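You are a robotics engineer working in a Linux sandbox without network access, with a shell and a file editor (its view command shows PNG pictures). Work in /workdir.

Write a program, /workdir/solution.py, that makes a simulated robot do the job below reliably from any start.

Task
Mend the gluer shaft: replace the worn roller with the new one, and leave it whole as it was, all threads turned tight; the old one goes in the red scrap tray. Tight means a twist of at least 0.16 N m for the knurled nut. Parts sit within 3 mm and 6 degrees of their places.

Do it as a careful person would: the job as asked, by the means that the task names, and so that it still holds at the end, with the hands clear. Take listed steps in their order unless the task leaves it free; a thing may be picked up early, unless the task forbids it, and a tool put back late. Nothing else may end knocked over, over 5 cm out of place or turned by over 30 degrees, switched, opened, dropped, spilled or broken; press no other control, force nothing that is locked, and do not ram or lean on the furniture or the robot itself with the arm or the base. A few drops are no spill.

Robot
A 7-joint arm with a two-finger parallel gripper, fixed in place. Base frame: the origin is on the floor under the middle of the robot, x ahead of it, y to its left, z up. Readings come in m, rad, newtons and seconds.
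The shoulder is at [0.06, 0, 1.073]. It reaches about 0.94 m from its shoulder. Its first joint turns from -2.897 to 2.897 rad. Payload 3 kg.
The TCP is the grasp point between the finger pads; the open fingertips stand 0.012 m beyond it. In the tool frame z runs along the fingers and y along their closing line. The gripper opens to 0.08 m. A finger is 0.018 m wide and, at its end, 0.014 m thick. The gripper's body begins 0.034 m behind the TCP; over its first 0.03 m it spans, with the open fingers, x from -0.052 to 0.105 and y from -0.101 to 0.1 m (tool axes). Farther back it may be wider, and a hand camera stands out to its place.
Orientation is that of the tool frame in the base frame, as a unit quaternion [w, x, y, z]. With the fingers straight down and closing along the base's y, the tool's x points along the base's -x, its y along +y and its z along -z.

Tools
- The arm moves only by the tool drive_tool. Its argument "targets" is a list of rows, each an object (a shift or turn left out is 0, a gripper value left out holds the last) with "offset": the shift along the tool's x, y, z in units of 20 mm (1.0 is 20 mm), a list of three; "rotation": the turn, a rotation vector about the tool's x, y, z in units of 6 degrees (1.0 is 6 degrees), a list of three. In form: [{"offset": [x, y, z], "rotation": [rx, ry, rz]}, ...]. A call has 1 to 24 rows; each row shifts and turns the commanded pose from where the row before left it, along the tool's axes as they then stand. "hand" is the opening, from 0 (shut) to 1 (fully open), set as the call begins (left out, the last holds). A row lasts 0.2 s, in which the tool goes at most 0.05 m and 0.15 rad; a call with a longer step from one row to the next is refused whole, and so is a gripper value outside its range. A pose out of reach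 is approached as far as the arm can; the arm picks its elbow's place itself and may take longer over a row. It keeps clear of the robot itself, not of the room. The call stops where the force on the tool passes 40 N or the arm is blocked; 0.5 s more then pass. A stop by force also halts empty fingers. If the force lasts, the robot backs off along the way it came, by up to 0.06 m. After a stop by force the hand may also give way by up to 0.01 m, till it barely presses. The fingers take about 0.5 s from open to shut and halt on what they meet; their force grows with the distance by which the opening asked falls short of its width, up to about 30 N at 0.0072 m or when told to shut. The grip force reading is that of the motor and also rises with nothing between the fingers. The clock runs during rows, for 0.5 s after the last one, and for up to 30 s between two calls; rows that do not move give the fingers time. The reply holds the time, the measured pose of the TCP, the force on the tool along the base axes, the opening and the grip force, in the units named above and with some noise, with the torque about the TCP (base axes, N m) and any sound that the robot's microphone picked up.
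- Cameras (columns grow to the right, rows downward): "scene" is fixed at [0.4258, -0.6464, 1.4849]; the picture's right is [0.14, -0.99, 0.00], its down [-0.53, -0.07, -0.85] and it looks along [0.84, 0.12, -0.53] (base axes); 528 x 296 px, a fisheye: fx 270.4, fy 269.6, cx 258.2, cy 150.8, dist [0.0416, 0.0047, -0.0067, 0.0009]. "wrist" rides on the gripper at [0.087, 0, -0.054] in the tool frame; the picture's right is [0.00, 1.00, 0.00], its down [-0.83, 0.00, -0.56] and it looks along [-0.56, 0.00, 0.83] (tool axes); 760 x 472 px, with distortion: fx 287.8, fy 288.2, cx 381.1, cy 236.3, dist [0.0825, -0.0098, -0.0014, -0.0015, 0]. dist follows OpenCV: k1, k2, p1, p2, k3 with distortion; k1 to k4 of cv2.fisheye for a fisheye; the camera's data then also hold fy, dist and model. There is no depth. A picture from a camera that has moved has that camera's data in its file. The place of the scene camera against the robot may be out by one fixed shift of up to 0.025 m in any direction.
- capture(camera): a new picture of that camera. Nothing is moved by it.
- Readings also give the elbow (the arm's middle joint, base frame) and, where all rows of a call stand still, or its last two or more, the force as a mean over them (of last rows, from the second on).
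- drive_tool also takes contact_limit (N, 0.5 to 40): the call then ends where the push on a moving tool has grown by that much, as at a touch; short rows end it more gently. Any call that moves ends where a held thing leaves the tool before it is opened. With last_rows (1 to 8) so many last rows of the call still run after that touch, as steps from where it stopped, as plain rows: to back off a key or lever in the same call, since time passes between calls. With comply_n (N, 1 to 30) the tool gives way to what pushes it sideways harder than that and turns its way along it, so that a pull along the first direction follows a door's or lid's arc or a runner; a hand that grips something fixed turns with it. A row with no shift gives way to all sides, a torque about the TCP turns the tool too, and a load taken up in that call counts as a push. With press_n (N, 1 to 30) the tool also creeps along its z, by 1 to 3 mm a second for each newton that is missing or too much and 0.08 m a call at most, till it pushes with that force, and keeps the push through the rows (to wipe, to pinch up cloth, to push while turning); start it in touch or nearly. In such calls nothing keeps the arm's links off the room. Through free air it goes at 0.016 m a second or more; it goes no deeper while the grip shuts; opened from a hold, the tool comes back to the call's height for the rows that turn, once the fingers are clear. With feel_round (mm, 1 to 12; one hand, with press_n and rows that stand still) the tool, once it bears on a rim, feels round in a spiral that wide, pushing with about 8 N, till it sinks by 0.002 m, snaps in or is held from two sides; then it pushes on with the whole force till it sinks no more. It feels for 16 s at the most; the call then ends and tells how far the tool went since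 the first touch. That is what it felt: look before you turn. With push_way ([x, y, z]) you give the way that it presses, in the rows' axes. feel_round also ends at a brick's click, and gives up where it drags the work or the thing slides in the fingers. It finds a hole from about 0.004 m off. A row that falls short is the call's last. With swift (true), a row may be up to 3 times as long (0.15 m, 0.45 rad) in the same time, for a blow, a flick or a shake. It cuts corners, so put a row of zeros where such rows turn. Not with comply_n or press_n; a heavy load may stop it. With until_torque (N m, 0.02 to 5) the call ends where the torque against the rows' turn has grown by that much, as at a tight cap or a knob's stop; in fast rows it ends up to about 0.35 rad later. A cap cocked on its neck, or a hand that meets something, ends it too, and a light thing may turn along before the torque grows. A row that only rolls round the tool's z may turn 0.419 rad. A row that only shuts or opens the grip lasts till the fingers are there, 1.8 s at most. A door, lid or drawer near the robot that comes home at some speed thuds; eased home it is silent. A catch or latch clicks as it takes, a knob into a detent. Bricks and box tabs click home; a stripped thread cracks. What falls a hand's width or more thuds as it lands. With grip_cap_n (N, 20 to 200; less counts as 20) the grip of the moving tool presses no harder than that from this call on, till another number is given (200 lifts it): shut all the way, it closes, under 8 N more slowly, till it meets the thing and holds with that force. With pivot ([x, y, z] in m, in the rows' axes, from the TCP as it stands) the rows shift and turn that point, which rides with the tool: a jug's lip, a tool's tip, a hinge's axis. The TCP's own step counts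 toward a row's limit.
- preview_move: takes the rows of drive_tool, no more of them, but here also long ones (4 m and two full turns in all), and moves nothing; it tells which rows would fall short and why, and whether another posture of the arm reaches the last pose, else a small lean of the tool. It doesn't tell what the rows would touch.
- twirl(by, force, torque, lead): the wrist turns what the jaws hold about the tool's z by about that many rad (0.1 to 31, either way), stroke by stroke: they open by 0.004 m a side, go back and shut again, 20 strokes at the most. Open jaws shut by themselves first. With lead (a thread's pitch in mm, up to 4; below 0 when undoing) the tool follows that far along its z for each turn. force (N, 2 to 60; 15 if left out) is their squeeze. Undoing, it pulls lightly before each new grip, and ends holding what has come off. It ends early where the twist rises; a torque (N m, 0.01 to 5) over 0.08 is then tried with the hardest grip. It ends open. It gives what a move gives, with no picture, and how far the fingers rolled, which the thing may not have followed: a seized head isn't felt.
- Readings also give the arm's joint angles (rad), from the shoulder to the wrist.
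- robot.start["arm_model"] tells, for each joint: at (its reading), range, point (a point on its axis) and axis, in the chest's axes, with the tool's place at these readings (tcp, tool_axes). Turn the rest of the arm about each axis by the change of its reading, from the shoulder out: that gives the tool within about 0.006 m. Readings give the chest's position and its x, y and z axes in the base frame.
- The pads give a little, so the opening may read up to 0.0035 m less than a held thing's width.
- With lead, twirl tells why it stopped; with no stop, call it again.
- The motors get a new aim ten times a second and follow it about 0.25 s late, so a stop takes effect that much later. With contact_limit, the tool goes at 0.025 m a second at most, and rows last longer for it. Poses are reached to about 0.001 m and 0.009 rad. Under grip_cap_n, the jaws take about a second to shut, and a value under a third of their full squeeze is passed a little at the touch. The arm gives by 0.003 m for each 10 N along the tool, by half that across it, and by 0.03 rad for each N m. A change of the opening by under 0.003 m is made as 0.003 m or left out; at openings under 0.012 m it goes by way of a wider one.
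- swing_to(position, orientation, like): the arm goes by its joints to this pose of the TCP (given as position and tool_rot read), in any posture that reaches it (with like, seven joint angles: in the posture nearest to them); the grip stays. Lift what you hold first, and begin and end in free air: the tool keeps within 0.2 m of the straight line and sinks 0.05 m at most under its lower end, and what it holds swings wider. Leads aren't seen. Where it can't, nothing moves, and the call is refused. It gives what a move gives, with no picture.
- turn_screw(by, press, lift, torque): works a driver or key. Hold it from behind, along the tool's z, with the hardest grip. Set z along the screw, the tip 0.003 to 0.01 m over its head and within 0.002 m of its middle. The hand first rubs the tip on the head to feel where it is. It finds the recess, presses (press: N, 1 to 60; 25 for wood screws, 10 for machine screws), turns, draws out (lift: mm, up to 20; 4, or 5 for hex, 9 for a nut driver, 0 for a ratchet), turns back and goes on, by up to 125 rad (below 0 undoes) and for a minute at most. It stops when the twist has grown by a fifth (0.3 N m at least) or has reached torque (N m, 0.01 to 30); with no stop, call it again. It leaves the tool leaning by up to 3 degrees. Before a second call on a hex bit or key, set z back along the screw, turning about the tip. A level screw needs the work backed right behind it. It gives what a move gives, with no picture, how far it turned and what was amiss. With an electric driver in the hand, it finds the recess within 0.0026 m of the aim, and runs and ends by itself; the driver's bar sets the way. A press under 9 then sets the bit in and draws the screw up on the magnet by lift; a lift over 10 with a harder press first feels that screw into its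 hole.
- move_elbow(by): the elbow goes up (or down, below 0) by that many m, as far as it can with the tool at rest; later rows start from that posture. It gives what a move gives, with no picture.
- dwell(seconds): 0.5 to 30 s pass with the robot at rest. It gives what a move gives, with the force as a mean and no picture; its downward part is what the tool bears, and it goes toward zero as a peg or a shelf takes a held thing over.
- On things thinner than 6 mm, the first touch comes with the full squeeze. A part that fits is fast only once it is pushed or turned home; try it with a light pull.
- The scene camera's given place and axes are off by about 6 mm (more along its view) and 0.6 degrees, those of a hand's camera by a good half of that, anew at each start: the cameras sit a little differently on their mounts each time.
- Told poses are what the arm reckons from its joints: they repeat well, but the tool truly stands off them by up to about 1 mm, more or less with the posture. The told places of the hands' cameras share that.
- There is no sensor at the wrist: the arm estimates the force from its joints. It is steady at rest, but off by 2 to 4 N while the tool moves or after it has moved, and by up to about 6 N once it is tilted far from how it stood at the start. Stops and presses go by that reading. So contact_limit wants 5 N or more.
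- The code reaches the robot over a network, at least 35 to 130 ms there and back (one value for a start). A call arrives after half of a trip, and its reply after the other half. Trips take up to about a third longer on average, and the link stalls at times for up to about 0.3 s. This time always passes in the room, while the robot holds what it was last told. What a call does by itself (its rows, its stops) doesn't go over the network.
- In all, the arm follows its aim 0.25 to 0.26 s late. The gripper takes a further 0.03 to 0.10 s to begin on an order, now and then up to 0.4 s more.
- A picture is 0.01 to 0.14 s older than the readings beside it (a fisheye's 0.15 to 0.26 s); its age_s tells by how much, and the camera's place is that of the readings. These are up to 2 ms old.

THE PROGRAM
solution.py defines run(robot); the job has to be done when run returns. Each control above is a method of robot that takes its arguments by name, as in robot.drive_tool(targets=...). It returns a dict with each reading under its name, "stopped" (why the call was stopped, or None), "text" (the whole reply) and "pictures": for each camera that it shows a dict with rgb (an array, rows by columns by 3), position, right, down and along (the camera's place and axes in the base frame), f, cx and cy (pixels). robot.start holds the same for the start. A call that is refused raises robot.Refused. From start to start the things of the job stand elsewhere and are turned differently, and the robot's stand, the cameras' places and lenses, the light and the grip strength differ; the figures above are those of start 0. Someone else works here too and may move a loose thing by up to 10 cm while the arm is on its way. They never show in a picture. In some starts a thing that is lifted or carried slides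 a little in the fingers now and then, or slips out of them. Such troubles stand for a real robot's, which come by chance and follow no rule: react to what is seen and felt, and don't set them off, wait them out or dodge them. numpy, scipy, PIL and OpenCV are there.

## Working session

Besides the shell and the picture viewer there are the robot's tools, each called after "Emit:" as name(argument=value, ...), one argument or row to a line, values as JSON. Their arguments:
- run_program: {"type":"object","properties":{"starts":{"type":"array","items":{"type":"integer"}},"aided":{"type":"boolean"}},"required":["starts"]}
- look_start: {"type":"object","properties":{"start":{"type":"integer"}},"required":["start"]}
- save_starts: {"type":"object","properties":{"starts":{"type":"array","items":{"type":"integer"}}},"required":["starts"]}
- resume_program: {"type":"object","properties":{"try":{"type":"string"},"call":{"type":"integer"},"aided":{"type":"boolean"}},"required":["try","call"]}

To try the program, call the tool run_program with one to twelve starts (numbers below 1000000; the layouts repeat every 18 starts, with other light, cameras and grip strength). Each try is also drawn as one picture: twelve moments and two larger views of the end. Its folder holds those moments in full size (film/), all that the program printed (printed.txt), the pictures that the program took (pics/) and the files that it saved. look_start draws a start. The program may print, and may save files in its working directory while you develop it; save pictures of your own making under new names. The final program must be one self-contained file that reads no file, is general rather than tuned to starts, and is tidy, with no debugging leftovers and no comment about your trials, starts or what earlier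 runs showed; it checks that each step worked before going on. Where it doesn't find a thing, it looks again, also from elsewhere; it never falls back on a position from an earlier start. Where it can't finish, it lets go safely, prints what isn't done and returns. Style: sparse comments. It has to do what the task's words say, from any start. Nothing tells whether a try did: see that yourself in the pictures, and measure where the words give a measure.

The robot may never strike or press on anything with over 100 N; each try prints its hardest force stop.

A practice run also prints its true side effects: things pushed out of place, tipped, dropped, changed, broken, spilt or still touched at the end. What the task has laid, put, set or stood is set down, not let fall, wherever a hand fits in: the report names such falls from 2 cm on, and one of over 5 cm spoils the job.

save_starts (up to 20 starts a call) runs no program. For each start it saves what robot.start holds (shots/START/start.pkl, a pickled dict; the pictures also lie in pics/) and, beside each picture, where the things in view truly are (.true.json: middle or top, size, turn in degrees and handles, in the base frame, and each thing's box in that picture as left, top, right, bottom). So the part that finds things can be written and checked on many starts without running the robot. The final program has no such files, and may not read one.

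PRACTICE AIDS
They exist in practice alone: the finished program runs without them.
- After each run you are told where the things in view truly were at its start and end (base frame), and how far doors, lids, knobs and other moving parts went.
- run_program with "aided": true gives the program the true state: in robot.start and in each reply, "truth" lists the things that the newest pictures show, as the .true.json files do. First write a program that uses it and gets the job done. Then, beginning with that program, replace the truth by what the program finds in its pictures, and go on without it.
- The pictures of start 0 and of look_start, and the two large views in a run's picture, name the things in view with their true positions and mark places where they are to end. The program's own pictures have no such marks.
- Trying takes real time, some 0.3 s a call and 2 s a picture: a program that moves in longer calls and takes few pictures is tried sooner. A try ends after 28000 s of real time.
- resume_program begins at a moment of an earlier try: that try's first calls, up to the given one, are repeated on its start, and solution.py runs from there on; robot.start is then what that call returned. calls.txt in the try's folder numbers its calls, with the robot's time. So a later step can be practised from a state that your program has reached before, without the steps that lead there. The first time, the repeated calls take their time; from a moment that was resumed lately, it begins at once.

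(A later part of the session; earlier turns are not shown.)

```bash
cd /workdir; ls; ls src dev runs; cat src/a_head.py
```

```text
dev
pics
runs
shots
solution.py
src
start0
dev:
aided.py
base.py
cal.pkl
col.py
data.py
mont.py
t1.py
t10.py
t2.py
t3.py
t4.py
t5.py
t6.py
t7.py
t8.py
t9.py
v1.py
v2.py
vis.py

runs:
002_start2
003_start2
004_start2
005_start2
006_start2
007_start9
008_start2
009_start2
010_start2
011_start2
012_start2
013_start4
013_start7
013_start9
014_start19
014_start21
014_start24
014_start28
014_start29
014_start31
014_start32
014_start34

src:
a_head.py
b_vision.py
"""Replace the worn roller on the gluer shaft, using the wrist camera and touch."""
from collections import namedtuple
from itertools import product

import cv2
import numpy as np
from scipy.optimize import least_squares
from scipy.spatial.transform import Rotation

TURN = 2 * np.pi
UP = np.array([0.0, 0.0, 1.0])

# Colours are (log red/green, log blue/green), measured against the bench's wood.
WOOD, PALE, RED, BLUE = (0.0, 0.0), (-0.14, 0.17), (0.63, 0.15), (-0.55, 0.55)

# face: radius of the flat, bright top; seat: height of the part's foot over the bench when on the shaft;
# rise: how far over its middle it is gripped.
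Part = namedtuple('Part', 'name radius height bore face hexed colour seat rise')
NUT = Part('knurled nut', 0.020, 0.014, 0.00625, 0.0197, False, (0.08, -0.69), 0.127, 0.006)
SLEEVE = Part('spacer sleeve', 0.016, 0.026, 0.0101, 0.0161, False, PALE, 0.100, 0.004)
WORN = Part('worn roller', 0.028, 0.022, 0.0087, 0.0191, True, (0.20, -0.06), 0.078, 0.005)
NEW = Part('new roller', 0.028, 0.022, 0.0087, 0.0191, True, (0.33, -0.26), 0.078, 0.010)
PARTS = NUT, SLEEVE, WORN, NEW
PLATE, TRAY = (0.055, 0.050, 0.008), (0.065, 0.050, 0.025)  # half length, half width, height
SHAFT_TIP, PITCH = 0.145, 0.00175


def heading(angle):
    return np.stack([np.cos(angle), np.sin(angle), np.zeros_like(angle)], -1)


def wrap(angle, period=TURN):
    return (angle + period / 2) % period - period / 2


def at_height(point, z):
    return np.array([point[0], point[1], z])


def apart(a, b):
    return np.linalg.norm((a - b)[..., :2], axis=-1)


def turned(vector):
    return Rotation.from_rotvec(vector).as_matrix()


def circle(centre, radius, count=36):
    return centre + radius * heading(np.arange(count) * TURN / count)


def hand_boxes(opening):
    """Low and high corners of the boxes that make up the hand, in tool axes; the fingers come first."""
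    w = opening / 2
    boxes = []
    for x, y, z0, z1 in (0.009, 0.015, -0.012, 0.012), (0.011, 0.022, -0.02, -0.012), (0.011, 0.028, -0.034, -0.02):
        boxes += [[(-x, w, z0), (x, w + y, z1)], [(-x, -w - y, z0), (x, -w, z1)]]
    boxes += [[(-0.022, -0.102, -0.1), (0.022, 0.102, -0.034)], [(-0.052, -0.022, -0.094), (0, 0.022, -0.056)],
              [(0, -0.022, -0.1), (0.107, 0.022, -0.038)], [(-0.046, -0.09, -0.16), (0.046, 0.09, -0.1)],
              [(-0.07, -0.07, -0.29), (0.07, 0.07, -0.16)]]
    return np.array(boxes)


def corners(box):
    return np.array(list(product(*box.T)))
```

```bash
cd /workdir; cat src/b_vision.py
```

```text
# ---------------------------------------------------------------- seeing

class View:
    """A wrist picture. Its tones are brightness and the two colour values, all against the wood."""

    def __init__(self, picture, wood=None, mount=np.zeros(6)):
        self.lens = picture
        self.remount(mount)
        rgb = picture['rgb'].astype(np.float32)
        log = np.log(cv2.GaussianBlur(rgb, (0, 0), 0.7) + 4)
        self.wood = self.commonest_brown(log) if wood is None else wood
        log -= self.wood
        self.rgb = cv2.GaussianBlur(rgb, (0, 0), 0.6) / np.exp(self.wood)
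        self.tones = np.dstack([log[..., 1], log[..., 0] - log[..., 1], log[..., 2] - log[..., 1]])
        self.open = np.ones(rgb.shape[:2], np.float32)

    @staticmethod
    def commonest_brown(log):
        log = log[::4, ::4].reshape(-1, 3)
        colour = log[:, ::2] - log[:, 1:2]
        middle = np.array([0.2, -0.27])
        for reach in 0.2, 0.12, 0.07, 0.07:
            distance = np.linalg.norm(colour - middle, axis=1)
            near = distance <= max(reach, distance.min())
            middle = np.median(colour[near], 0)
        return (np.median(log[near, 1]) + np.array([middle[0], 0, middle[1]])).astype(np.float32)

    def remount(self, mount):
        axes = np.array([self.lens['right'], self.lens['down'], self.lens['along']]).T
        self.eye = self.lens['position'] + axes @ mount[:3]
        self.axes = axes @ turned(mount[3:])

    def project(self, points):
        local = (points - self.eye) @ self.axes
        depth = np.maximum(local[..., 2], 1e-3)
        x, y = np.clip(local[..., 0] / depth, -2, 2), np.clip(local[..., 1] / depth, -2, 2)
        k1, k2, p1, p2 = self.lens['dist'][:4]
        r2 = x * x + y * y
        gain = 1 + k1 * r2 + k2 * r2 * r2
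        u = x * gain + 2 * p1 * x * y + p2 * (r2 + 2 * x * x)
        v = y * gain + 2 * p2 * x * y + p1 * (r2 + 2 * y * y)
        return np.stack([self.lens['cx'] + self.lens['f'] * u, self.lens['cy'] + self.lens['fy'] * v], -1)

    def on_level(self, pixel, z):
        matrix = np.array([[self.lens['f'], 0, self.lens['cx']], [0, self.lens['fy'], self.lens['cy']], [0, 0, 1]])
        ray = self.axes @ np.append(cv2.undistortPoints(np.float64([[pixel]]), matrix, self.lens['dist']), 1)
        return self.eye + ray * (z - self.eye[2]) / min(ray[2], -0.05)

    def hull(self, points):
        return cv2.convexHull(self.project(points).round().astype(np.int32))

    def hide(self, points):
        outline = self.hull(points)
        cv2.fillConvexPoly(self.open, outline, 0)
        cv2.polylines(self.open, [outline], True, 0, 12)

    @staticmethod
    def read(image, pixels):
        grid = pixels.astype(np.float32).reshape(len(pixels), -1, 2)
        return cv2.remap(image, grid, None, cv2.INTER_LINEAR).reshape(pixels.shape[:-1] + image.shape[2:])

    def sample(self, points):
        pixels = self.project(points)
        return self.read(self.tones, pixels), self.read(self.open, pixels) > 0.99

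    def edges(self, points, outward, contrast, reach):
        """Near each point, the strongest drop of a mix of red, green and blue in the outward direction."""
        pixels = self.project(points)
        along = self.project(points + 1e-4 * np.cross(outward, UP)) - pixels
        normal = along[:, ::-1] * [1, -1] / np.maximum(np.linalg.norm(along, axis=1, keepdims=True), 1e-9)
        normal *= np.sign(((self.project(points + 1e-4 * outward) - pixels) * normal).sum(1, keepdims=True))
        steps = np.arange(-reach - 1.5, reach + 1.6, 0.5)
        lines = pixels[:, None] + steps[:, None] * normal[:, None]
        profile = self.read(self.rgb, lines) @ np.array(contrast, float)
        drop = profile[:, :-4] - profile[:, 4:]
        best = np.argmax(drop[:, 1:-1] * np.exp(-0.3 * (steps[3:-3] / reach) ** 2), 1) + 1
        a, b, c = (drop[np.arange(len(best)), best + k] for k in (-1, 0, 1))
        shift = steps[best + 2] + 0.25 * (a - c) / np.minimum(a - 2 * b + c, -1e-6)
        found = (b > 0.04) & (b >= a) & (b >= c) & (self.read(self.open, lines)[np.arange(len(best)), best + 2] > 0.99)
        return found, (pixels + shift[:, None] * normal)[found], normal[found]


def like(tones, colour, spread):
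    return np.exp(-((tones[..., 1] - colour[0]) ** 2 + (tones[..., 2] - colour[1]) ** 2) / (2 * spread ** 2))


def fit(model, start, doubt, reaches):
    """Move a model's outlines onto the edges in the pictures. Gives its values and the share of points that fit."""
    start, doubt = np.array(start, float), np.array(doubt, float)
    x = np.zeros(len(start))
    for reach in reaches:
        seen = [view.edges(points, outward, contrast, reach) for view, points, outward, contrast in model(start + x * doubt)]

        def misfit(x):
            return np.concatenate([((view.project(points[found]) - pixels) * normal).sum(1)
                                   for (view, points, _, _), (found, pixels, normal) in zip(model(start + x * doubt), seen)])

        scale = max(0.4, reach / 5)

        def cost(x):
            miss = misfit(x)
            return np.concatenate([np.sign(miss) * scale * np.sqrt(np.log1p((miss / scale) ** 2)), 0.5 * x])

        x = least_squares(cost, x, diff_step=None, ftol=1e-4, xtol=1e-4, max_nfev=25).x
    return start + x * doubt, np.sum(np.abs(misfit(x)) < 1.2) / sum(len(found) for found, _, _ in seen)


def box_sides(centre, yaw, size):
    """Points along the four sides of a rectangle, and the outward direction at each."""
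    side = np.repeat(np.arange(4), 20)
    outward, along = heading(yaw + side * TURN / 4), heading(yaw + (side + 1) * TURN / 4)
    half = np.array(size)[:, None]
    return centre + half[side % 2] * outward + np.tile(np.linspace(-0.8, 0.8, 20), 4)[:, None] * half[1 - side % 2] * along, outward


def rim_outline(view, part, top, axes=np.eye(3)):
    """A roller's hub, or the silhouette of the nut or sleeve."""
    outward = heading((np.arange(60) + 0.5) * TURN / 60) @ axes.T
    if part.hexed:
        return view, top + part.face * outward, outward, (0, 0, 1)
    near = outward @ (view.eye - top) > part.face
    if part is NUT:
        return view, top + part.face * outward - np.outer(near, part.height * axes[:, 2]), outward, (0, 1, -1)
    return view, top + part.face * outward - np.outer(near, part.height * axes[:, 2]), outward, (-1, 0, 1)


def bore_outline(view, part, top, yaw, axes):
    angle = (np.arange(60) + 0.5) * TURN / 60
    normal = np.round(angle / (TURN / 6)) * TURN / 6 if part.hexed else angle
    rim = heading(angle + yaw) / np.cos(angle - normal)[:, None]
    return view, top + part.bore * rim @ axes.T, -heading(normal + yaw) @ axes.T, (0.4, 0.4, 0.2)


Face = namedtuple('Face', 'top yaw tilt share')


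def fit_face(view, part, top, doubt_z=1e-5, doubt_tilt=1e-5):
    """Exact middle of a top face, the turn of its hexagon, its tilt, and how well it fits."""
    def model(x):
        axes = turned([x[4], x[5], 0])
        return [rim_outline(view, part, x[:3], axes), bore_outline(view, part, x[:3], x[3], axes)]

    angle = np.arange(72) * TURN / 72
    x = np.concatenate([top, [0, 0, 0]])
    for reaches in (5, 3), (3, 2):
        ring = x[:3] + 1.08 * part.bore * heading(angle) @ turned([x[4], x[5], 0]).T
        x[3] = np.angle(view.sample(ring)[0][:, 0] @ np.exp(6j * angle)) / 6 if part.hexed else 0
        x, share = fit(model, x, [0.004, 0.004, doubt_z, 0.2, doubt_tilt, doubt_tilt], reaches)
    return Face(x[:3], x[3], np.array([x[4], x[5], 0]), share)


def band(image, inner, outer, pixel):
    """Mean of an image over a ring round each of its points."""
    span = np.arange(-int(outer / pixel), int(outer / pixel) + 1) * pixel
    radius = np.hypot(span, span[:, None])
    ring = ((radius >= inner) & (radius <= outer)).astype(np.float32)
    return cv2.filter2D(image.astype(np.float32), -1, ring / ring.sum(), borderType=cv2.BORDER_CONSTANT)


def level_grid(centre, half, pixel):
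    span = np.arange(-half, half + pixel / 2, pixel)
    return centre + np.stack(np.broadcast_arrays(span, span[:, None], 0), -1)


def face_scores(view, part, grid, pixel):
    """How much each point of a level grid looks like the middle of the part's top face, up to 1."""
    tones, clear = view.sample(grid)
    inner, outer = part.bore * (1.16 if part.hexed else 1) + 0.001, part.face - 0.001
    face = like(tones, NUT.colour, 0.2) if part is NUT else like(tones, PALE, 0.13)
    bright = band(tones[..., 0], inner, outer, pixel)
    rough = np.sqrt(np.maximum(band(tones[..., 0] ** 2, inner, outer, pixel) - bright ** 2, 0))
    step = bright - band(tones[..., 0], 0, part.bore - 0.0015, pixel)
    score = band(face * clear, inner, outer, pixel) * np.clip(step / (0.25 + 2 * rough), 0, 1)
    if part.hexed:
        tyre = band((tones[..., 1] > 0.07) * clear, part.face + 0.0015, part.radius - 0.001, pixel)
        return score * np.clip(2 * tyre - 0.4, 0, 1)
    beyond = band(face * (tones[..., 0] > bright - 0.25), part.face + 0.0012, part.face + 0.0035, pixel)
    tyre = band(tones[..., 1] > 0.12, 0.0215, 0.027, pixel) if part is SLEEVE else 0
    return score * np.clip(1.5 - 1.6 * beyond, 0, 1) * np.clip(1.6 - 1.6 * tyre, 0, 1)


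def blotchy(view, top):
    """Whether a roller's tyre is patchy with wear, not of one even colour."""
    tones, clear = view.sample(np.array([circle(top, radius, 72) for radius in (0.0215, 0.023, 0.0245)]))
    bright = tones[..., 0].mean(0)
    patches = np.abs(bright - sum(np.roll(bright, k) for k in range(-6, 7)) / 13)[clear.all(0)]
    return len(patches) > 0 and np.median(patches) > 0.02


def likely_tops(view, part, centre, half, least):
    grid = level_grid(centre, half + 0.03, 0.002)
    score = face_scores(view, part, grid, 0.002) * (apart(grid, centre) <= 1.42 * half)
    tops = []
    while len(tops) < 3 and score.max() > least:
        tops.append(grid[np.unravel_index(np.argmax(score), score.shape)])
        score *= apart(grid, tops[-1]) > 0.02
    return tops


def find_standing(view, part, centre, half):
    """The top face of a part that stands on the bench within half of centre, or None."""
    best = None
    for top in likely_tops(view, part, centre + part.height * UP, half, 0.15):
        close = np.linalg.norm(top - view.eye) < 0.17
        face = fit_face(view, part, top, 0.003 if close else 1e-5, 0.03 if close else 1e-5)
        if part.hexed and blotchy(view, face.top) != (part is WORN):
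            continue
        match = face_scores(view, part, level_grid(face.top, 0.03, 0.001), 0.001)[29:32, 29:32].max()
        if match * face.share > (best.share if best else 0.3):
            best = face._replace(share=match * face.share)
    return best


def find_held(view, part, top):
    """The top face of the part in the fingers, which should be near top, or None."""
    faces = [fit_face(view, part, start, 0.005, 0.1) for start in [top] + likely_tops(view, part, top, 0.016, 0.05)]
    best = max(faces, key=lambda face: face.share)
    return best if best.share > 0.45 else None


def find_on_shaft(view, part, foot):
    """How far over its seat the part sits as the topmost one on the shaft, or None."""
    seated = foot + (part.seat + part.height) * UP
    best = 0.3, None
    for gap in np.arange(0, SHAFT_TIP - part.seat + 0.002, 0.003):
        face = view.sample(circle(seated + gap * UP, part.face - 0.003))[0]
        if like(face, NUT.colour if part is NUT else PALE, 0.2).mean() < 0.5:
            continue
        top, share = fit(lambda x: [rim_outline(view, part, x)], seated + gap * UP, [0.0004, 0.0004, 0.003], (6, 3, 2))
        if part.hexed:
            share *= np.mean(view.sample(circle(top, 0.023))[0][:, 1] > 0.07)
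        if share > best[0] and apart(top, foot) < 0.003 and top[2] > seated[2] - 0.003:
            best = share, top[2] - seated[2]
    return best


def blobs(mask, least):
    count, labels, stats, middles = cv2.connectedComponentsWithStats(mask.astype(np.uint8))
    order = sorted(range(1, count), key=lambda k: -stats[k, cv2.CC_STAT_AREA])
    return [(middles[k], labels == k) for k in order[:8] if stats[k, cv2.CC_STAT_AREA] >= least]


def find_stand(view):
    """Foot of the shaft: under a yellow nut, a blue plate of the right size with wood all round it."""
    best = 0.0, None
    for pixel, _ in blobs(like(view.tones, NUT.colour, 0.2) * view.open > 0.6, 40):
        for drop in np.arange(0.08, 0.7, 0.004):
            nut = view.on_level(pixel, view.eye[2] - drop)
            foot = nut - (NUT.seat + 0.011) * UP
            rings = [circle(nut, 0.014), circle(nut, 0.029), circle(foot + 0.01 * UP, 0.044), circle(foot, 0.095)]
            tones, clear = view.sample(np.array(rings))
            yellow = like(tones, NUT.colour, 0.25).mean(1)
            score = yellow[0] * (1 - yellow[1]) * (like(tones[2], BLUE, 0.25) * clear[2]).mean()
            score *= (like(tones[3], WOOD, 0.1) * clear[3]).mean()
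            best = max(best, (score, foot), key=lambda pair: pair[0])
    return best


def plate_yaw(views, foot):
    """The plate's long axis, from its two ears and its four corners."""
    angle = np.arange(120) * TURN / 120
    ears = square = 0
    for view in views:
        tones, clear = view.sample(np.array([circle(foot + 0.01 * UP, r, 120) for r in (0.06, 0.066)]))
        square += (like(tones, BLUE, 0.25) * clear).sum(0) @ np.exp(4j * angle)
        tones, clear = view.sample(np.array([circle(foot + 0.005 * UP, r, 120) for r in (0.06, 0.074)]))
        ears += (like(tones, PALE, 0.12) * (tones[..., 0] < 0) * clear).sum(0) @ np.exp(2j * angle)
    yaw = np.angle(-square) / 4
    return yaw if (ears * np.exp(-2j * yaw)).real > 0 else yaw + TURN / 4


def calibrate(views, foot, yaw, doubt_z, reaches=(24, 14, 9, 5, 3, 2)):
    """Fit the shaft's foot, the plate's turn and the camera's error on its mount to views from several sides."""
    def in_sight(view):
        ray = (box_sides(foot, yaw, PLATE)[0] - view.eye)[:, :2]
        nearest = np.clip(ray @ (foot - view.eye)[:2] / (ray * ray).sum(1), 0, 1)
        return apart(view.eye[:2] + nearest[:, None] * ray, foot[:2]) > 0.034

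    def model(x):
        points, outward = box_sides(x[:3] + PLATE[2] * UP, x[3], PLATE)
        outlines = []
        for view, seen in zip(views, sights):
            view.remount(x[4:])
            outlines.append((view, points[seen], outward[seen], (-1, 0, 1)))
            outlines.append(rim_outline(view, NUT, x[:3] + (NUT.seat + NUT.height) * UP))
        return outlines

    sights = [in_sight(view) for view in views]
    doubt = [0.01, 0.01, doubt_z, 0.1, 0.003, 0.003, 0.006, 0.005, 0.005, 0.005]
    x, share = fit(model, np.concatenate([foot, [yaw], np.zeros(6)]), doubt, reaches)
    model(x)
    return x[:3], x[3], x[4:], share


def find_tray(view, bench):
    def model(x):
        points, outward = box_sides(at_height(x, bench), x[2], TRAY)
        far = ((view.eye - points) * outward).sum(1, keepdims=True) < 0
        return [(view, points + np.where(far, TRAY[2] * UP, 0.004 * UP - 0.001 * outward), outward, (1, -1, 0))]

    for pixel, blob in blobs((like(view.tones, RED, 0.22) > 0.5) & (view.tones[..., 1] > 0.42) & (view.open > 0), 300):
        grid = level_grid(view.on_level(pixel, bench + 0.015), 0.12, 0.002)
        inside = view.read(blob.astype(np.float32), view.project(grid)) > 0.5
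        if inside.sum() < 1000:
            continue
        box = cv2.boxPoints(cv2.minAreaRect(np.float32(grid[inside][:, :2])))
        long = max(box[1] - box[0], box[2] - box[1], key=np.linalg.norm)
        x, share = fit(model, [*box.mean(0), np.arctan2(long[1], long[0])], [0.02, 0.02, 0.3], (12, 6, 4))
        if share > 0.4:
            return at_height(x, bench), x[2], share
    return None


def find_card(views, foot):
    """The two ends of the instruction card's lower edge, and the way it faces away from the shaft."""
    best = 25, None
    along, depth = np.arange(-0.55, 0.55, 0.005), np.arange(0.05, 0.5, 0.005)
    for angle in np.arange(0, TURN, 0.03):
        grid = foot + depth[:, None, None] * heading(angle) + along[:, None] * heading(angle + TURN / 4)
        edge = 0
        for view in views:
            tones, clear = view.sample(grid)
            wood, paper = (like(tones, WOOD, 0.1) > 0.5) & clear, (like(tones, PALE, 0.08) > 0.5) & clear
            edge = edge + (wood[:-3] & paper[3:] & (tones[3:, :, 0] > tones[:-3, :, 0] + 0.25))
        row = np.argmax(edge.sum(1))
        if edge[row].sum() > best[0]:
            run = along[np.convolve(edge[row] > 0, np.ones(7), 'same') > 4]
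            if len(run):
                best = edge[row].sum(), (foot + depth[row + 1] * heading(angle), angle, run.min(), run.max())
    return best[1]
```

```bash
cd /workdir; cat dev/aided.py
```

```text
import numpy as np, cv2, pickle
from scipy.spatial.transform import Rotation as Rot
LOG = open('log.txt', 'w', buffering=1)
say = print
def print(*a):
    say(*a, file=LOG)
    if str(a[0]).startswith(('MOVED', 'LOST')): say(*a)
Z = np.array([0, 0, 1.0]); FLAT = np.array([1.0, 1, 0])
def quat_to_mat(q):
    return Rot.from_quat([q[1], q[2], q[3], q[0]]).as_matrix()
def down(yaw, lean=0.0):
    c, s = np.cos(yaw), np.sin(yaw)
    return np.array([[-c, -s, 0], [-s, c, 0], [0, 0, -1.0]]) @ Rot.from_rotvec([0, lean, 0]).as_matrix()
def wrap(a, period=2 * np.pi):
    return (a + period / 2) % period - period / 2
def bearing(p):
    return np.arctan2(p[1], p[0] - 0.06)
def heading(a):
    return np.array([np.cos(a), np.sin(a), 0])
def at_z(p, z):
    return np.array([p[0], p[1], z])
class Lost(Exception): pass
class Arm:
    def __init__(self, robot):
        self.robot = robot; self.last = robot.start; self.n = 0; self.held = None; self.T = {}
        self.sync(); self.note(robot.start)
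    @property
    def at(self):
        return np.array(self.last['position'], float)
    def note(self, r):
        for t in r.get('truth', []): self.T[t['name']] = t
    def sync(self):
        self.p = self.at
        self.R = quat_to_mat(self.last['tool_rot'])
        q = self.last['joint angles']
        guess = getattr(self, 'yaw', None)
        guess = bearing(self.p) - q[6] if guess is None or abs(self.R[2, 0]) < 0.1 else guess
        self.yaw = guess + wrap(np.arctan2(-self.R[0, 1], self.R[1, 1]) - guess)
        self.lean = np.arctan2(self.R[2, 0], -self.R[2, 2])
        if abs(self.lean) < 0.06: self.lean = 0.0
    def call(self, name, **kw):
        r = getattr(self.robot, name)(**kw)
        if 'position' in r: self.last = r
        self.note(r)
        extra = [l for l in r['text'].split('\n') if ':' not in l[:22] and not l.startswith('joints allow') or 'sound' in l or 'out of reach' in l]
        h = ''
        if self.held and self.held in self.T:
            t = self.T[self.held]
            h = (np.round((quat_to_mat(r['tool_rot']).T @ (np.array(t['centre']) - self.at)) * 1000, 1).tolist(), t['yaw'], t['tilt'])
        print(f"  {r['time']} {name[:5]} p={r['position']} F={r['ft_force']} Tz={r['torque'][2]} w={r['grip_width']} g={r['grip_force']} q3={r['joint angles'][2]}", h, extra)
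        return r
    def move(self, p, yaw=None, lean=None, step=0.04, turn=0.14, **kw):
        lean = self.lean if lean is None else lean
        yaw = self.yaw if yaw is None else yaw
        p = np.array(p, float)
        n = int(max(1, np.ceil(np.linalg.norm(p - self.p) / step), np.ceil(np.hypot(yaw - self.yaw, lean - self.lean) / turn)))
        rows, R = [], self.R
        for i in range(1, n + 1):
            Rn = down(self.yaw + (yaw - self.yaw) * i / n, self.lean + (lean - self.lean) * i / n)
            rows.append({'offset': (R.T @ (p - self.p) / n / 0.02).tolist(),
                         'rotation': (Rot.from_matrix(R.T @ Rn).as_rotvec() / np.radians(6)).tolist()})
            R = Rn
        while rows:
            r = self.call('drive_tool', targets=rows[:24], **kw)
            rows = rows[24:]
            if r['stopped']:
                self.sync()
                if self.held and (r['grip_width'] < 0.02 or 'left' in r['stopped']): raise Lost
                return r
        self.p, self.R, self.yaw, self.lean = p, R, yaw, lean
        if 'comply_n' in kw or 'press_n' in kw: self.sync(); return r
        err = np.linalg.norm(self.at - p), np.linalg.norm(Rot.from_matrix(R.T @ quat_to_mat(r['tool_rot'])).as_rotvec())
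        if err[0] > 0.01 or err[1] > 0.05:
            print(r['text']); raise RuntimeError(err)
        return r
    def square(self, p=None, yaw=None):
        p = self.p if p is None else p; yaw = self.yaw if yaw is None else yaw
        q = list(self.last['joint angles']); b = bearing(p)
        like = [b, q[1], 0, q[3], 0, q[5], b - yaw]
        x, y, z, w = Rot.from_matrix(down(yaw)).as_quat()
        r = self.call('swing_to', position=list(map(float, p)), orientation=[w, x, y, z], like=list(map(float, like)))
        self.p, self.R, self.yaw, self.lean = np.array(p), down(yaw), yaw, 0.0
    def shot(self, tag):
        r = self.robot.capture(camera='wrist'); self.note(r)
        d = dict(r); d['last'] = {k: v for k, v in self.last.items() if k != 'pictures'}
        self.n += 1
        pickle.dump(d, open(f'{self.n:02d}_{tag}.pkl', 'wb'))
        print('SHOT', self.n, tag)
    def grip(self, width, **kw):
        return self.call('drive_tool', targets=[{'offset': [0, 0, 0]}], hand=min(1.0, width / 0.08), **kw)
    def pos(self, name):
        t = self.T[name]; return np.array(t.get('centre', t.get('top')))

NUT, SLV, WORN, NEW, TRAY = 'knurled nut', 'long spacer sleeve', 'worn roller', 'new roller', 'red scrap tray'
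SAFE = 0.93
def run(robot):
    a = Arm(robot)
    b = bearing(a.at)
    r = robot.preview_move(targets=[{'offset': [-10, 0, 0]}, {'offset': [-20, 0, 0]}, {'rotation': [0, 0, 25]}]); print({k: v for k, v in r.items() if k != 'truth'})
    r = robot.preview_move(targets=[{'offset': [-1, 0, 0]}]); print({k: v for k, v in r.items() if k != 'truth'})
    a.move([0.06, 0, 0] + 0.42 * heading(b) + 1.15 * Z, b); a.shot('survey0')
    s = a.pos(NUT) * FLAT; az = bearing(s)
    a.move(s - 0.12 * heading(az) + 1.12 * Z, az, 0.25); a.shot('survey1')
    a.move(s + 0.94 * Z, az, 0); a.square(); a.shot('cal')
    for dy in (3.1, 1.55, -1.55):
        a.move(a.p, az + dy, turn=0.4); a.shot('cal')
    a.move(s + 0.92 * Z, hand=0.0); a.move(s + 0.885 * Z, contact_limit=5); a.move(s + 0.91 * Z); a.grip(0.08)
    a.move(s + 0.877 * Z); a.shot('cal_low'); a.move(a.p, az + 1.55, turn=0.4); a.shot('cal_low')
    z = 0.877
    for k in range(8):
        a.move(s + z * Z, az - 1.7, turn=0.4); a.grip(0)
        z = min(z + 0.00175 * 5.0 / 6.283, 0.8875)
        a.move(s + z * Z, az + 3.3, turn=0.4); a.grip(0.052)
        if k in (1, 4, 7): a.shot('undo')
    hexa = np.radians(a.T[WORN]['yaw'])
    def spot(avoid):
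        best = None
        for ang in np.radians(np.arange(0, 360, 10)):
            for d in (0.16, 0.19, 0.22, 0.26):
                q = s + d * heading(ang); r = np.hypot(q[0] - 0.06, q[1])
                if not 0.42 < r < 0.72 or (q - s) @ heading(hexa + np.pi / 2) > 0.04: continue
                if min(np.linalg.norm((q - v)[:2]) - m for v, m in avoid) < 0: continue
                if best is None or d < best[0]: best = d, q
        return best[1]
    def avoid():
        return [(a.pos(TRAY), 0.16), (a.pos(NEW), 0.11)] + [(a.pos(n), 0.11) for n in (NUT, SLV, WORN) if a.pos(n)[2] < 0.8]
    def pick(name, rise):
        for k in range(4):
            q = a.pos(name)
            a.move(at_z(a.p, SAFE), hand=1.0)
            yaw = bearing(q)
            if np.linalg.norm((q - s)[:2]) < 0.15:
                yaw += np.clip(wrap(np.arctan2(*(s - q)[1::-1]) - yaw - 0.8) + 0.8, -1.9, 3.5)
            a.move(at_z(q, SAFE), yaw, 0); a.shot('find_' + name[:4])
            if np.linalg.norm(a.pos(name) - q) > 0.004: print('MOVED', name, q, a.pos(name)); continue
            a.move(at_z(q, 0.795)); a.shot('near_' + name[:4])
            if np.linalg.norm(a.pos(name) - q) > 0.004: print('MOVED late', name, q, a.pos(name)); continue
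            if 10 < a.T[name]['tilt'] < 170: raise RuntimeError('tilted ' + str(a.T[name]))
            a.move(q + rise * Z, contact_limit=8); a.grip(0); a.held = name
            a.move(at_z(q, SAFE)); return
    def lay(name, q, z, tag, width=0.08):
        a.move(at_z(q, SAFE)); a.shot('held_' + tag)
        a.move(at_z(q, z + 0.03)); a.shot('low_' + tag)
        a.move(at_z(q, z - 0.01), contact_limit=6); a.held = None; a.grip(width)
        a.move(at_z(q, 0.83)); a.shot('laid_' + tag); a.move(at_z(q, SAFE))
    def guard(name, first, again=None):
        for k in range(4):
            try:
                return (first if k == 0 else again or first)()
            except Lost:
                print('LOST', name); a.held = None
                a.call('dwell', seconds=1.0); a.shot('lost'); a.move(at_z(a.p, 0.98), a.yaw, 0, hand=1.0); a.shot('lost_hi'); print(a.T[name])
    def offset(name):
        return (a.pos(name) - a.at)
    def nut_off():
        a.move(s + 0.8895 * Z, az + 0.5, turn=0.4); a.grip(0); a.held = NUT
        a.move(s + SAFE * Z, step=0.015); lay(NUT, spot(avoid()), 0.753, 'nut')
    guard(NUT, nut_off, lambda: None)
    def slv_off():
        a.move(s + SAFE * Z, az, hand=1.0); a.shot('nonut'); a.move(s + 0.857 * Z, step=0.025); a.grip(0); a.held = SLV
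        a.move(s + SAFE * Z, step=0.015); lay(SLV, spot(avoid()), 0.757, 'slv')
    guard(SLV, slv_off, lambda: None)
    def worn_off():
        a.move(s + SAFE * Z, az, hand=1.0); a.shot('noslv')
        yaw = az + np.radians(135); q = s + 0.003 * heading(yaw)
        a.move(q + SAFE * Z, yaw, turn=0.14); a.move(q + SAFE * Z, yaw, 0.73); a.move(q + 0.885 * Z); a.shot('lean')
        a.move(q + 0.834 * Z, contact_limit=8); a.grip(0); a.held = WORN
        a.move(q + 0.89 * Z, step=0.008, comply_n=4); a.move(q + SAFE * Z)
        w = spot(avoid() + [(s + 0.13 * -heading(yaw), 0.15)])
        lay(WORN, w, 0.756, 'worn')
        a.move(a.p, lean=0); a.move(a.p, bearing(w)); a.square()
    guard(WORN, worn_off, lambda: None)
    def scrap():
        pick(WORN, 0.006)
        for k in range(3):
            q = a.pos(TRAY); yaw = bearing(q) + wrap(np.radians(a.T[TRAY]['yaw'] + 90) - bearing(q) - 0.3, np.pi) + 0.3
            a.move(at_z(q, SAFE), yaw); a.shot('tray')
            if np.linalg.norm(a.pos(TRAY) - q) < 0.004: break
            print('MOVED tray')
        lay(WORN, q, 0.761, 'scrap', 0.064)
    guard(WORN, scrap)
    def thread(name, foot, yaw, last):
        a.move(s + SAFE * Z, yaw); a.square(); a.shot('over_' + name[:4])
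        o = offset(name); h = a.T[name]['size'][2] / 2
        a.move(s - o + (foot + h) * Z, step=0.015)
        a.call('drive_tool', targets=[{'offset': [0, 0, 0]}] * 5, press_n=10, comply_n=3); a.sync()
        a.move(at_z(a.at, last), contact_limit=12); a.held = None; a.grip(0.08)
        a.move(s + 0.895 * Z); a.shot('on_' + name[:4]); print(a.T[name])
    def new_on():
        pick(NEW, 0.011)
        a.move(s + SAFE * Z, az); a.shot('inhand_new')
        thread(NEW, 0.868, az + wrap(hexa - np.radians(a.T[NEW]['yaw']), np.pi / 3), 0.853)
    guard(NEW, new_on)
    def slv_on():
        pick(SLV, 0.004); thread(SLV, 0.868, az, 0.853)
    guard(SLV, slv_on)
    def nut_on():
        pick(NUT, 0.0055)
        a.move(s + SAFE * Z, az); a.square(); a.shot('over_nut')
        a.move(s - offset(NUT) + 0.895 * Z, step=0.015)
        a.call('drive_tool', targets=[{'offset': [0, 0, 0]}] * 5, press_n=6, comply_n=3); a.sync()
        a.held = None; a.grip(0.052); a.shot('on_nut')
    guard(NUT, nut_on)
    z = 0.8865
    for k in range(7):
        a.move(s + z * Z, az + 3.3, turn=0.4); a.grip(0)
        z -= 0.00175 * 5.0 / 6.283
        a.move(s + (z - (0.001 if k == 0 else 0)) * Z, az - 1.7, turn=0.4); a.grip(0.052)
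        if k in (0, 3, 6): a.shot('do')
        print(a.T[NUT])
    a.move(s + z * Z, az + 3.3, turn=0.4); a.grip(0, grip_cap_n=20)
    a.move(a.p, a.yaw - 1.8, turn=0.4); ts = []
    for k in range(30):
        r = a.move(a.p - 0.00003 * Z, a.yaw - 0.1); ts.append(r['torque'][2]); print('     ', a.T[NUT]['yaw'])
        if len(ts) > 2 and np.mean(ts[-6:-3] or [0]) > 0.25: break
    a.grip(0.08); a.shot('tight'); a.move(s + 0.94 * Z, az); a.shot('end')
```

View /workdir/start0/pics/000_wrist.png

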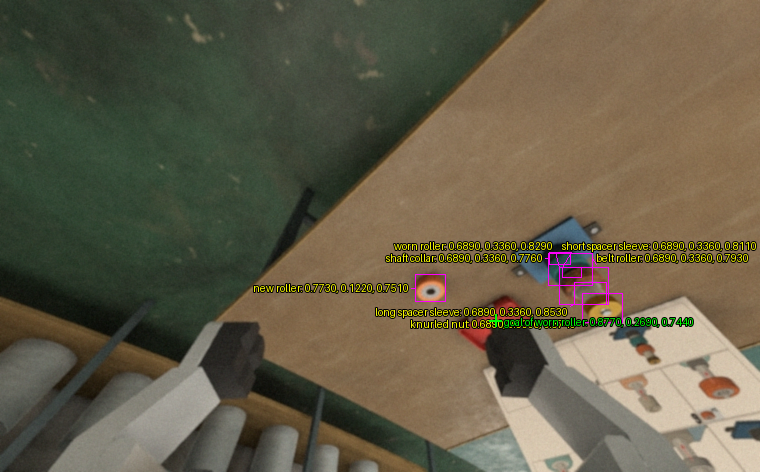

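```bash
cd /workdir; cat dev/data.py dev/vis.py dev/t10.py dev/mont.py; ls runs/014_start19 runs/014_start19/pics | head -120
```

```text
import pickle, glob, re, numpy as np
def runs(pat='runs/01[34]_start*'):
    return sorted(glob.glob('/workdir/' + pat))
def load(f):
    d = pickle.load(open(f, 'rb')); d['T'] = {t['name']: t for t in d.get('truth', [])}; d['file'] = f
    d['tag'] = re.sub(r'^\d+_', '', f.split('/')[-1][:-4]).strip()
    return d
def shots(run, *tags):
    out = [load(f) for f in sorted(glob.glob(run + '/*.pkl')) if not tags or re.sub(r'^\d+_', '', f.split('/')[-1][:-4]).strip().startswith(tags)]
    return out
import sys, time; sys.path.insert(0,'/workdir/dev')
from data import *
exec(open('/workdir/src/a_head.py').read()); exec(open('/workdir/src/b_vision.py').read())
np.set_printoptions(precision=2,suppress=True,linewidth=200)
TN={NUT:'knurled nut',SLEEVE:'long spacer sleeve',WORN:'worn roller',NEW:'new roller'}
def mk(d,wood=None,mount=np.zeros(6),fingers=True):
    v=View(d['pictures']['wrist'],wood,mount); l=d['last']; q=l['tool_rot']; R=Rotation.from_quat([*q[1:],q[0]]).as_matrix()
    if fingers:
        B=hand_boxes(l['grip_width'])
        for b in list(B[:6]): v.hide(l['position']+corners(b)@R.T)
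    v.R=R; v.tcp=np.array(l['position']); return v
exec(open('/workdir/dev/vis.py').read())
cal=pickle.load(open('/workdir/dev/cal.pkl','rb')); X={}; H={}
for run in runs():
    wood,m,f,y=cal[run]
    for d in shots(run,'cal','undo','do','tight','end','nonut','noslv','on_','lean','inhand_new','over_','held_nut','held_slv','tray','held_worn'):
        if d['tag'].startswith(('inhand','over','held','tray')):
            v=mk(d,wood,m,fingers=False); part={'new':NEW,'long':SLEEVE,'nut':NUT,'slv':SLEEVE,'tray':WORN,'worn':WORN}[d['tag'].split('_')[-1]]
            t=d['T'][TN[part]]; top=at_height(t['centre'],t['centre'][2]+part.height/2)
            for off in ([0,0,0],[.004,0,.005],[-.004,0,.005]):
                F=find_held(v,part,top+v.R@off)
                H.setdefault((d['tag'],off[0]),[]).append(np.r_[v.R.T@(F.top-top)*1000,np.degrees(v.R.T@F.tilt)[:2],np.degrees(wrap(F.yaw-np.radians(t['yaw']),TURN/6))*part.hexed,F.share] if F else np.full(7,np.nan))
            continue
        v=mk(d,wood,m,fingers=d['tag'] in('cal','end','nonut','noslv','lean'))
        for part in NUT,SLEEVE,WORN:
            if d['tag'] in ('undo','do','tight','cal_low','on_nut') and part is not NUT: continue
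            sh,gap=find_on_shaft(v,part,f); t=d['T'].get(TN[part]); e=np.nan
            if gap is not None and t and apart(np.array(t['centre']),f)<.01: e=(gap-(t['centre'][2]-part.height/2-.74-part.seat))*1000
            X.setdefault((part.name,d['tag']),[]).append([sh,np.nan if gap is None else gap*1000,e])
import warnings; warnings.simplefilter('ignore')
for k,a in sorted(X.items()):
    a=np.array(a); print(k,len(a),'found',np.isfinite(a[:,1]).sum(),'share',a[:,0].min().round(2),a[:,0].max().round(2),'gap',np.nanmin(a[:,1]).round(2),np.nanmax(a[:,1]).round(2),'err',np.nanmean(a[:,2]).round(2),np.nanstd(a[:,2]).round(2))
for k,a in sorted(H.items()):
    a=np.array(a); print(k,'none',np.isnan(a[:,0]).sum(),np.nanmean(a,0),np.nanstd(a,0)[:6],np.nanmin(a[:,6]).round(2))
import sys, pickle, cv2, numpy as np
def load(f):
    d = pickle.load(open(f, 'rb')); p = d['pictures']; p = p['wrist'] if 'wrist' in p else p['scene']
    return p['rgb'][..., ::-1]
if __name__ == '__main__':
    crop = [int(v) for v in sys.argv[1].split(',')]  # x0,x1,y0,y1,scale,cols
    ims = [load(f) if f.endswith('pkl') else cv2.imread(f) for f in sys.argv[2:]]
    ims = [cv2.resize(i[crop[2]:crop[3], crop[0]:crop[1]], None, fx=crop[4], fy=crop[4], interpolation=cv2.INTER_CUBIC) for i in ims]
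    c = crop[5]
    while len(ims) % c: ims.append(ims[0] * 0)
    cv2.imwrite('/tmp/a.png', np.vstack([np.hstack(ims[i:i + c]) for i in range(0, len(ims), c)]))
runs/014_start19:
01_survey0.pkl
02_survey1.pkl
03_cal.pkl
04_cal.pkl
05_cal.pkl
06_cal.pkl
07_cal_low.pkl
08_cal_low.pkl
09_undo.pkl
10_undo.pkl
11_undo.pkl
12_held_nut.pkl
13_low_nut.pkl
14_laid_nut.pkl
15_nonut.pkl
16_held_slv.pkl
17_low_slv.pkl
18_laid_slv.pkl
19_noslv.pkl
20_lean.pkl
21_held_worn.pkl
22_low_worn.pkl
23_laid_worn.pkl
24_find_worn.pkl
25_near_worn.pkl
26_tray.pkl
27_held_scrap.pkl
28_low_scrap.pkl
29_laid_scrap.pkl
30_find_new .pkl
31_near_new .pkl
32_lost.pkl
33_lost_hi.pkl
34_find_new .pkl
35_near_new .pkl
36_inhand_new.pkl
37_over_new .pkl
38_on_new .pkl
39_find_long.pkl
40_near_long.pkl
41_over_long.pkl
42_on_long.pkl
43_find_knur.pkl
44_near_knur.pkl
45_over_nut.pkl
46_on_nut.pkl
47_do.pkl
48_do.pkl
49_do.pkl
50_tight.pkl
51_end.pkl
calls.txt
film
film.png
log.txt
pics
printed.txt
solution.py

runs/014_start19/pics:
000_scene.json
000_scene.png
000_wrist.json
000_wrist.png
004_wrist.json
004_wrist.png
006_wrist.json
006_wrist.png
010_wrist.json
010_wrist.png
012_wrist.json
012_wrist.png
014_wrist.json
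014_wrist.png
017_wrist.json
017_wrist.png
024_wrist.json
024_wrist.png
026_wrist.json
026_wrist.png
038_wrist.json
038_wrist.png
055_wrist.json
055_wrist.png
072_wrist.json
072_wrist.png
078_wrist.json
078_wrist.png
080_wrist.json
080_wrist.png
085_wrist.json
085_wrist.png
088_wrist.json
088_wrist.png
094_wrist.json
094_wrist.png
096_wrist.json
096_wrist.png
101_wrist.json
101_wrist.png
104_wrist.json
104_wrist.png
109_wrist.json
109_wrist.png
116_wrist.json
116_wrist.png
118_wrist.json
118_wrist.png
123_wrist.json
123_wrist.png
131_wrist.json
131_wrist.png
133_wrist.json
133_wrist.png
139_wrist.json
139_wrist.png
141_wrist.json
141_wrist.png
143_wrist.json
```

```bash
cd /workdir; R=runs/014_start19; python dev/mont.py 230,530,100,400,1.5,3 $R/15_nonut.pkl $R/19_noslv.pkl "$R/38_on_new .pkl" $R/42_on_long.pkl $R/50_tight.pkl $R/51_end.pkl
```

```text
Traceback (most recent call last):
  File "/workdir/dev/mont.py", line 6, in <module>
    crop = [int(v) for v in sys.argv[1].split(',')]  # x0,x1,y0,y1,scale,cols
            ~~~^^^
ValueError: invalid literal for int() with base 10: '1.5'
```

View /tmp/a.png

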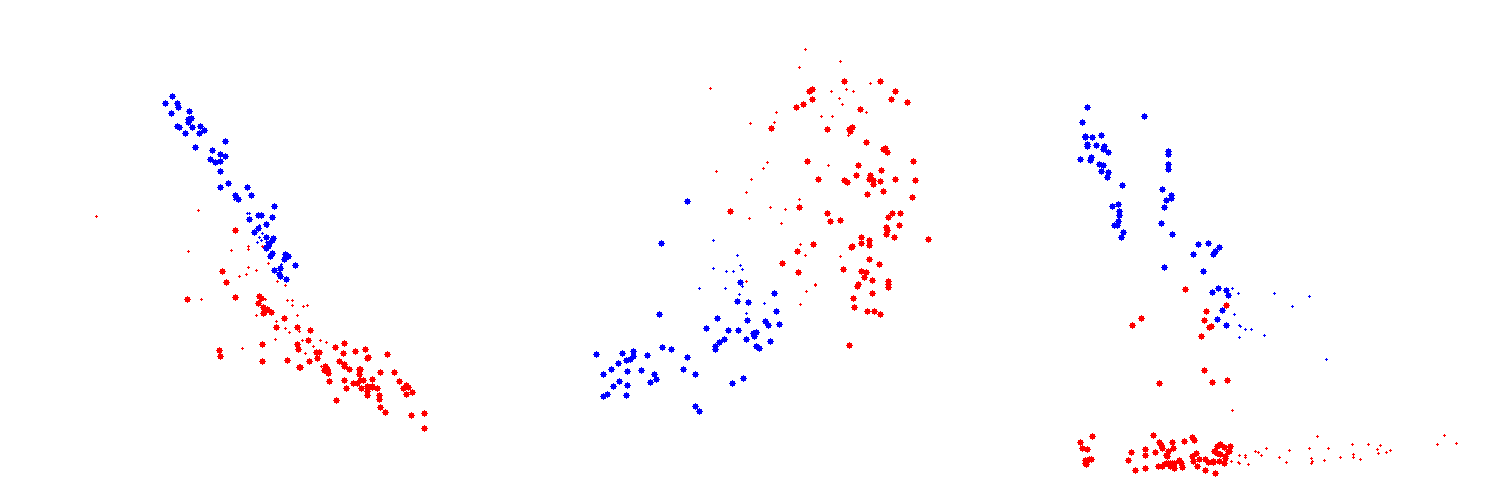

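```bash
cd /workdir; R=runs/014_start19; python dev/mont.py 260,500,90,330,2,3 $R/15_nonut.pkl $R/19_noslv.pkl "$R/38_on_new .pkl" $R/42_on_long.pkl $R/50_tight.pkl $R/51_end.pkl
```

```text
(no output)
```

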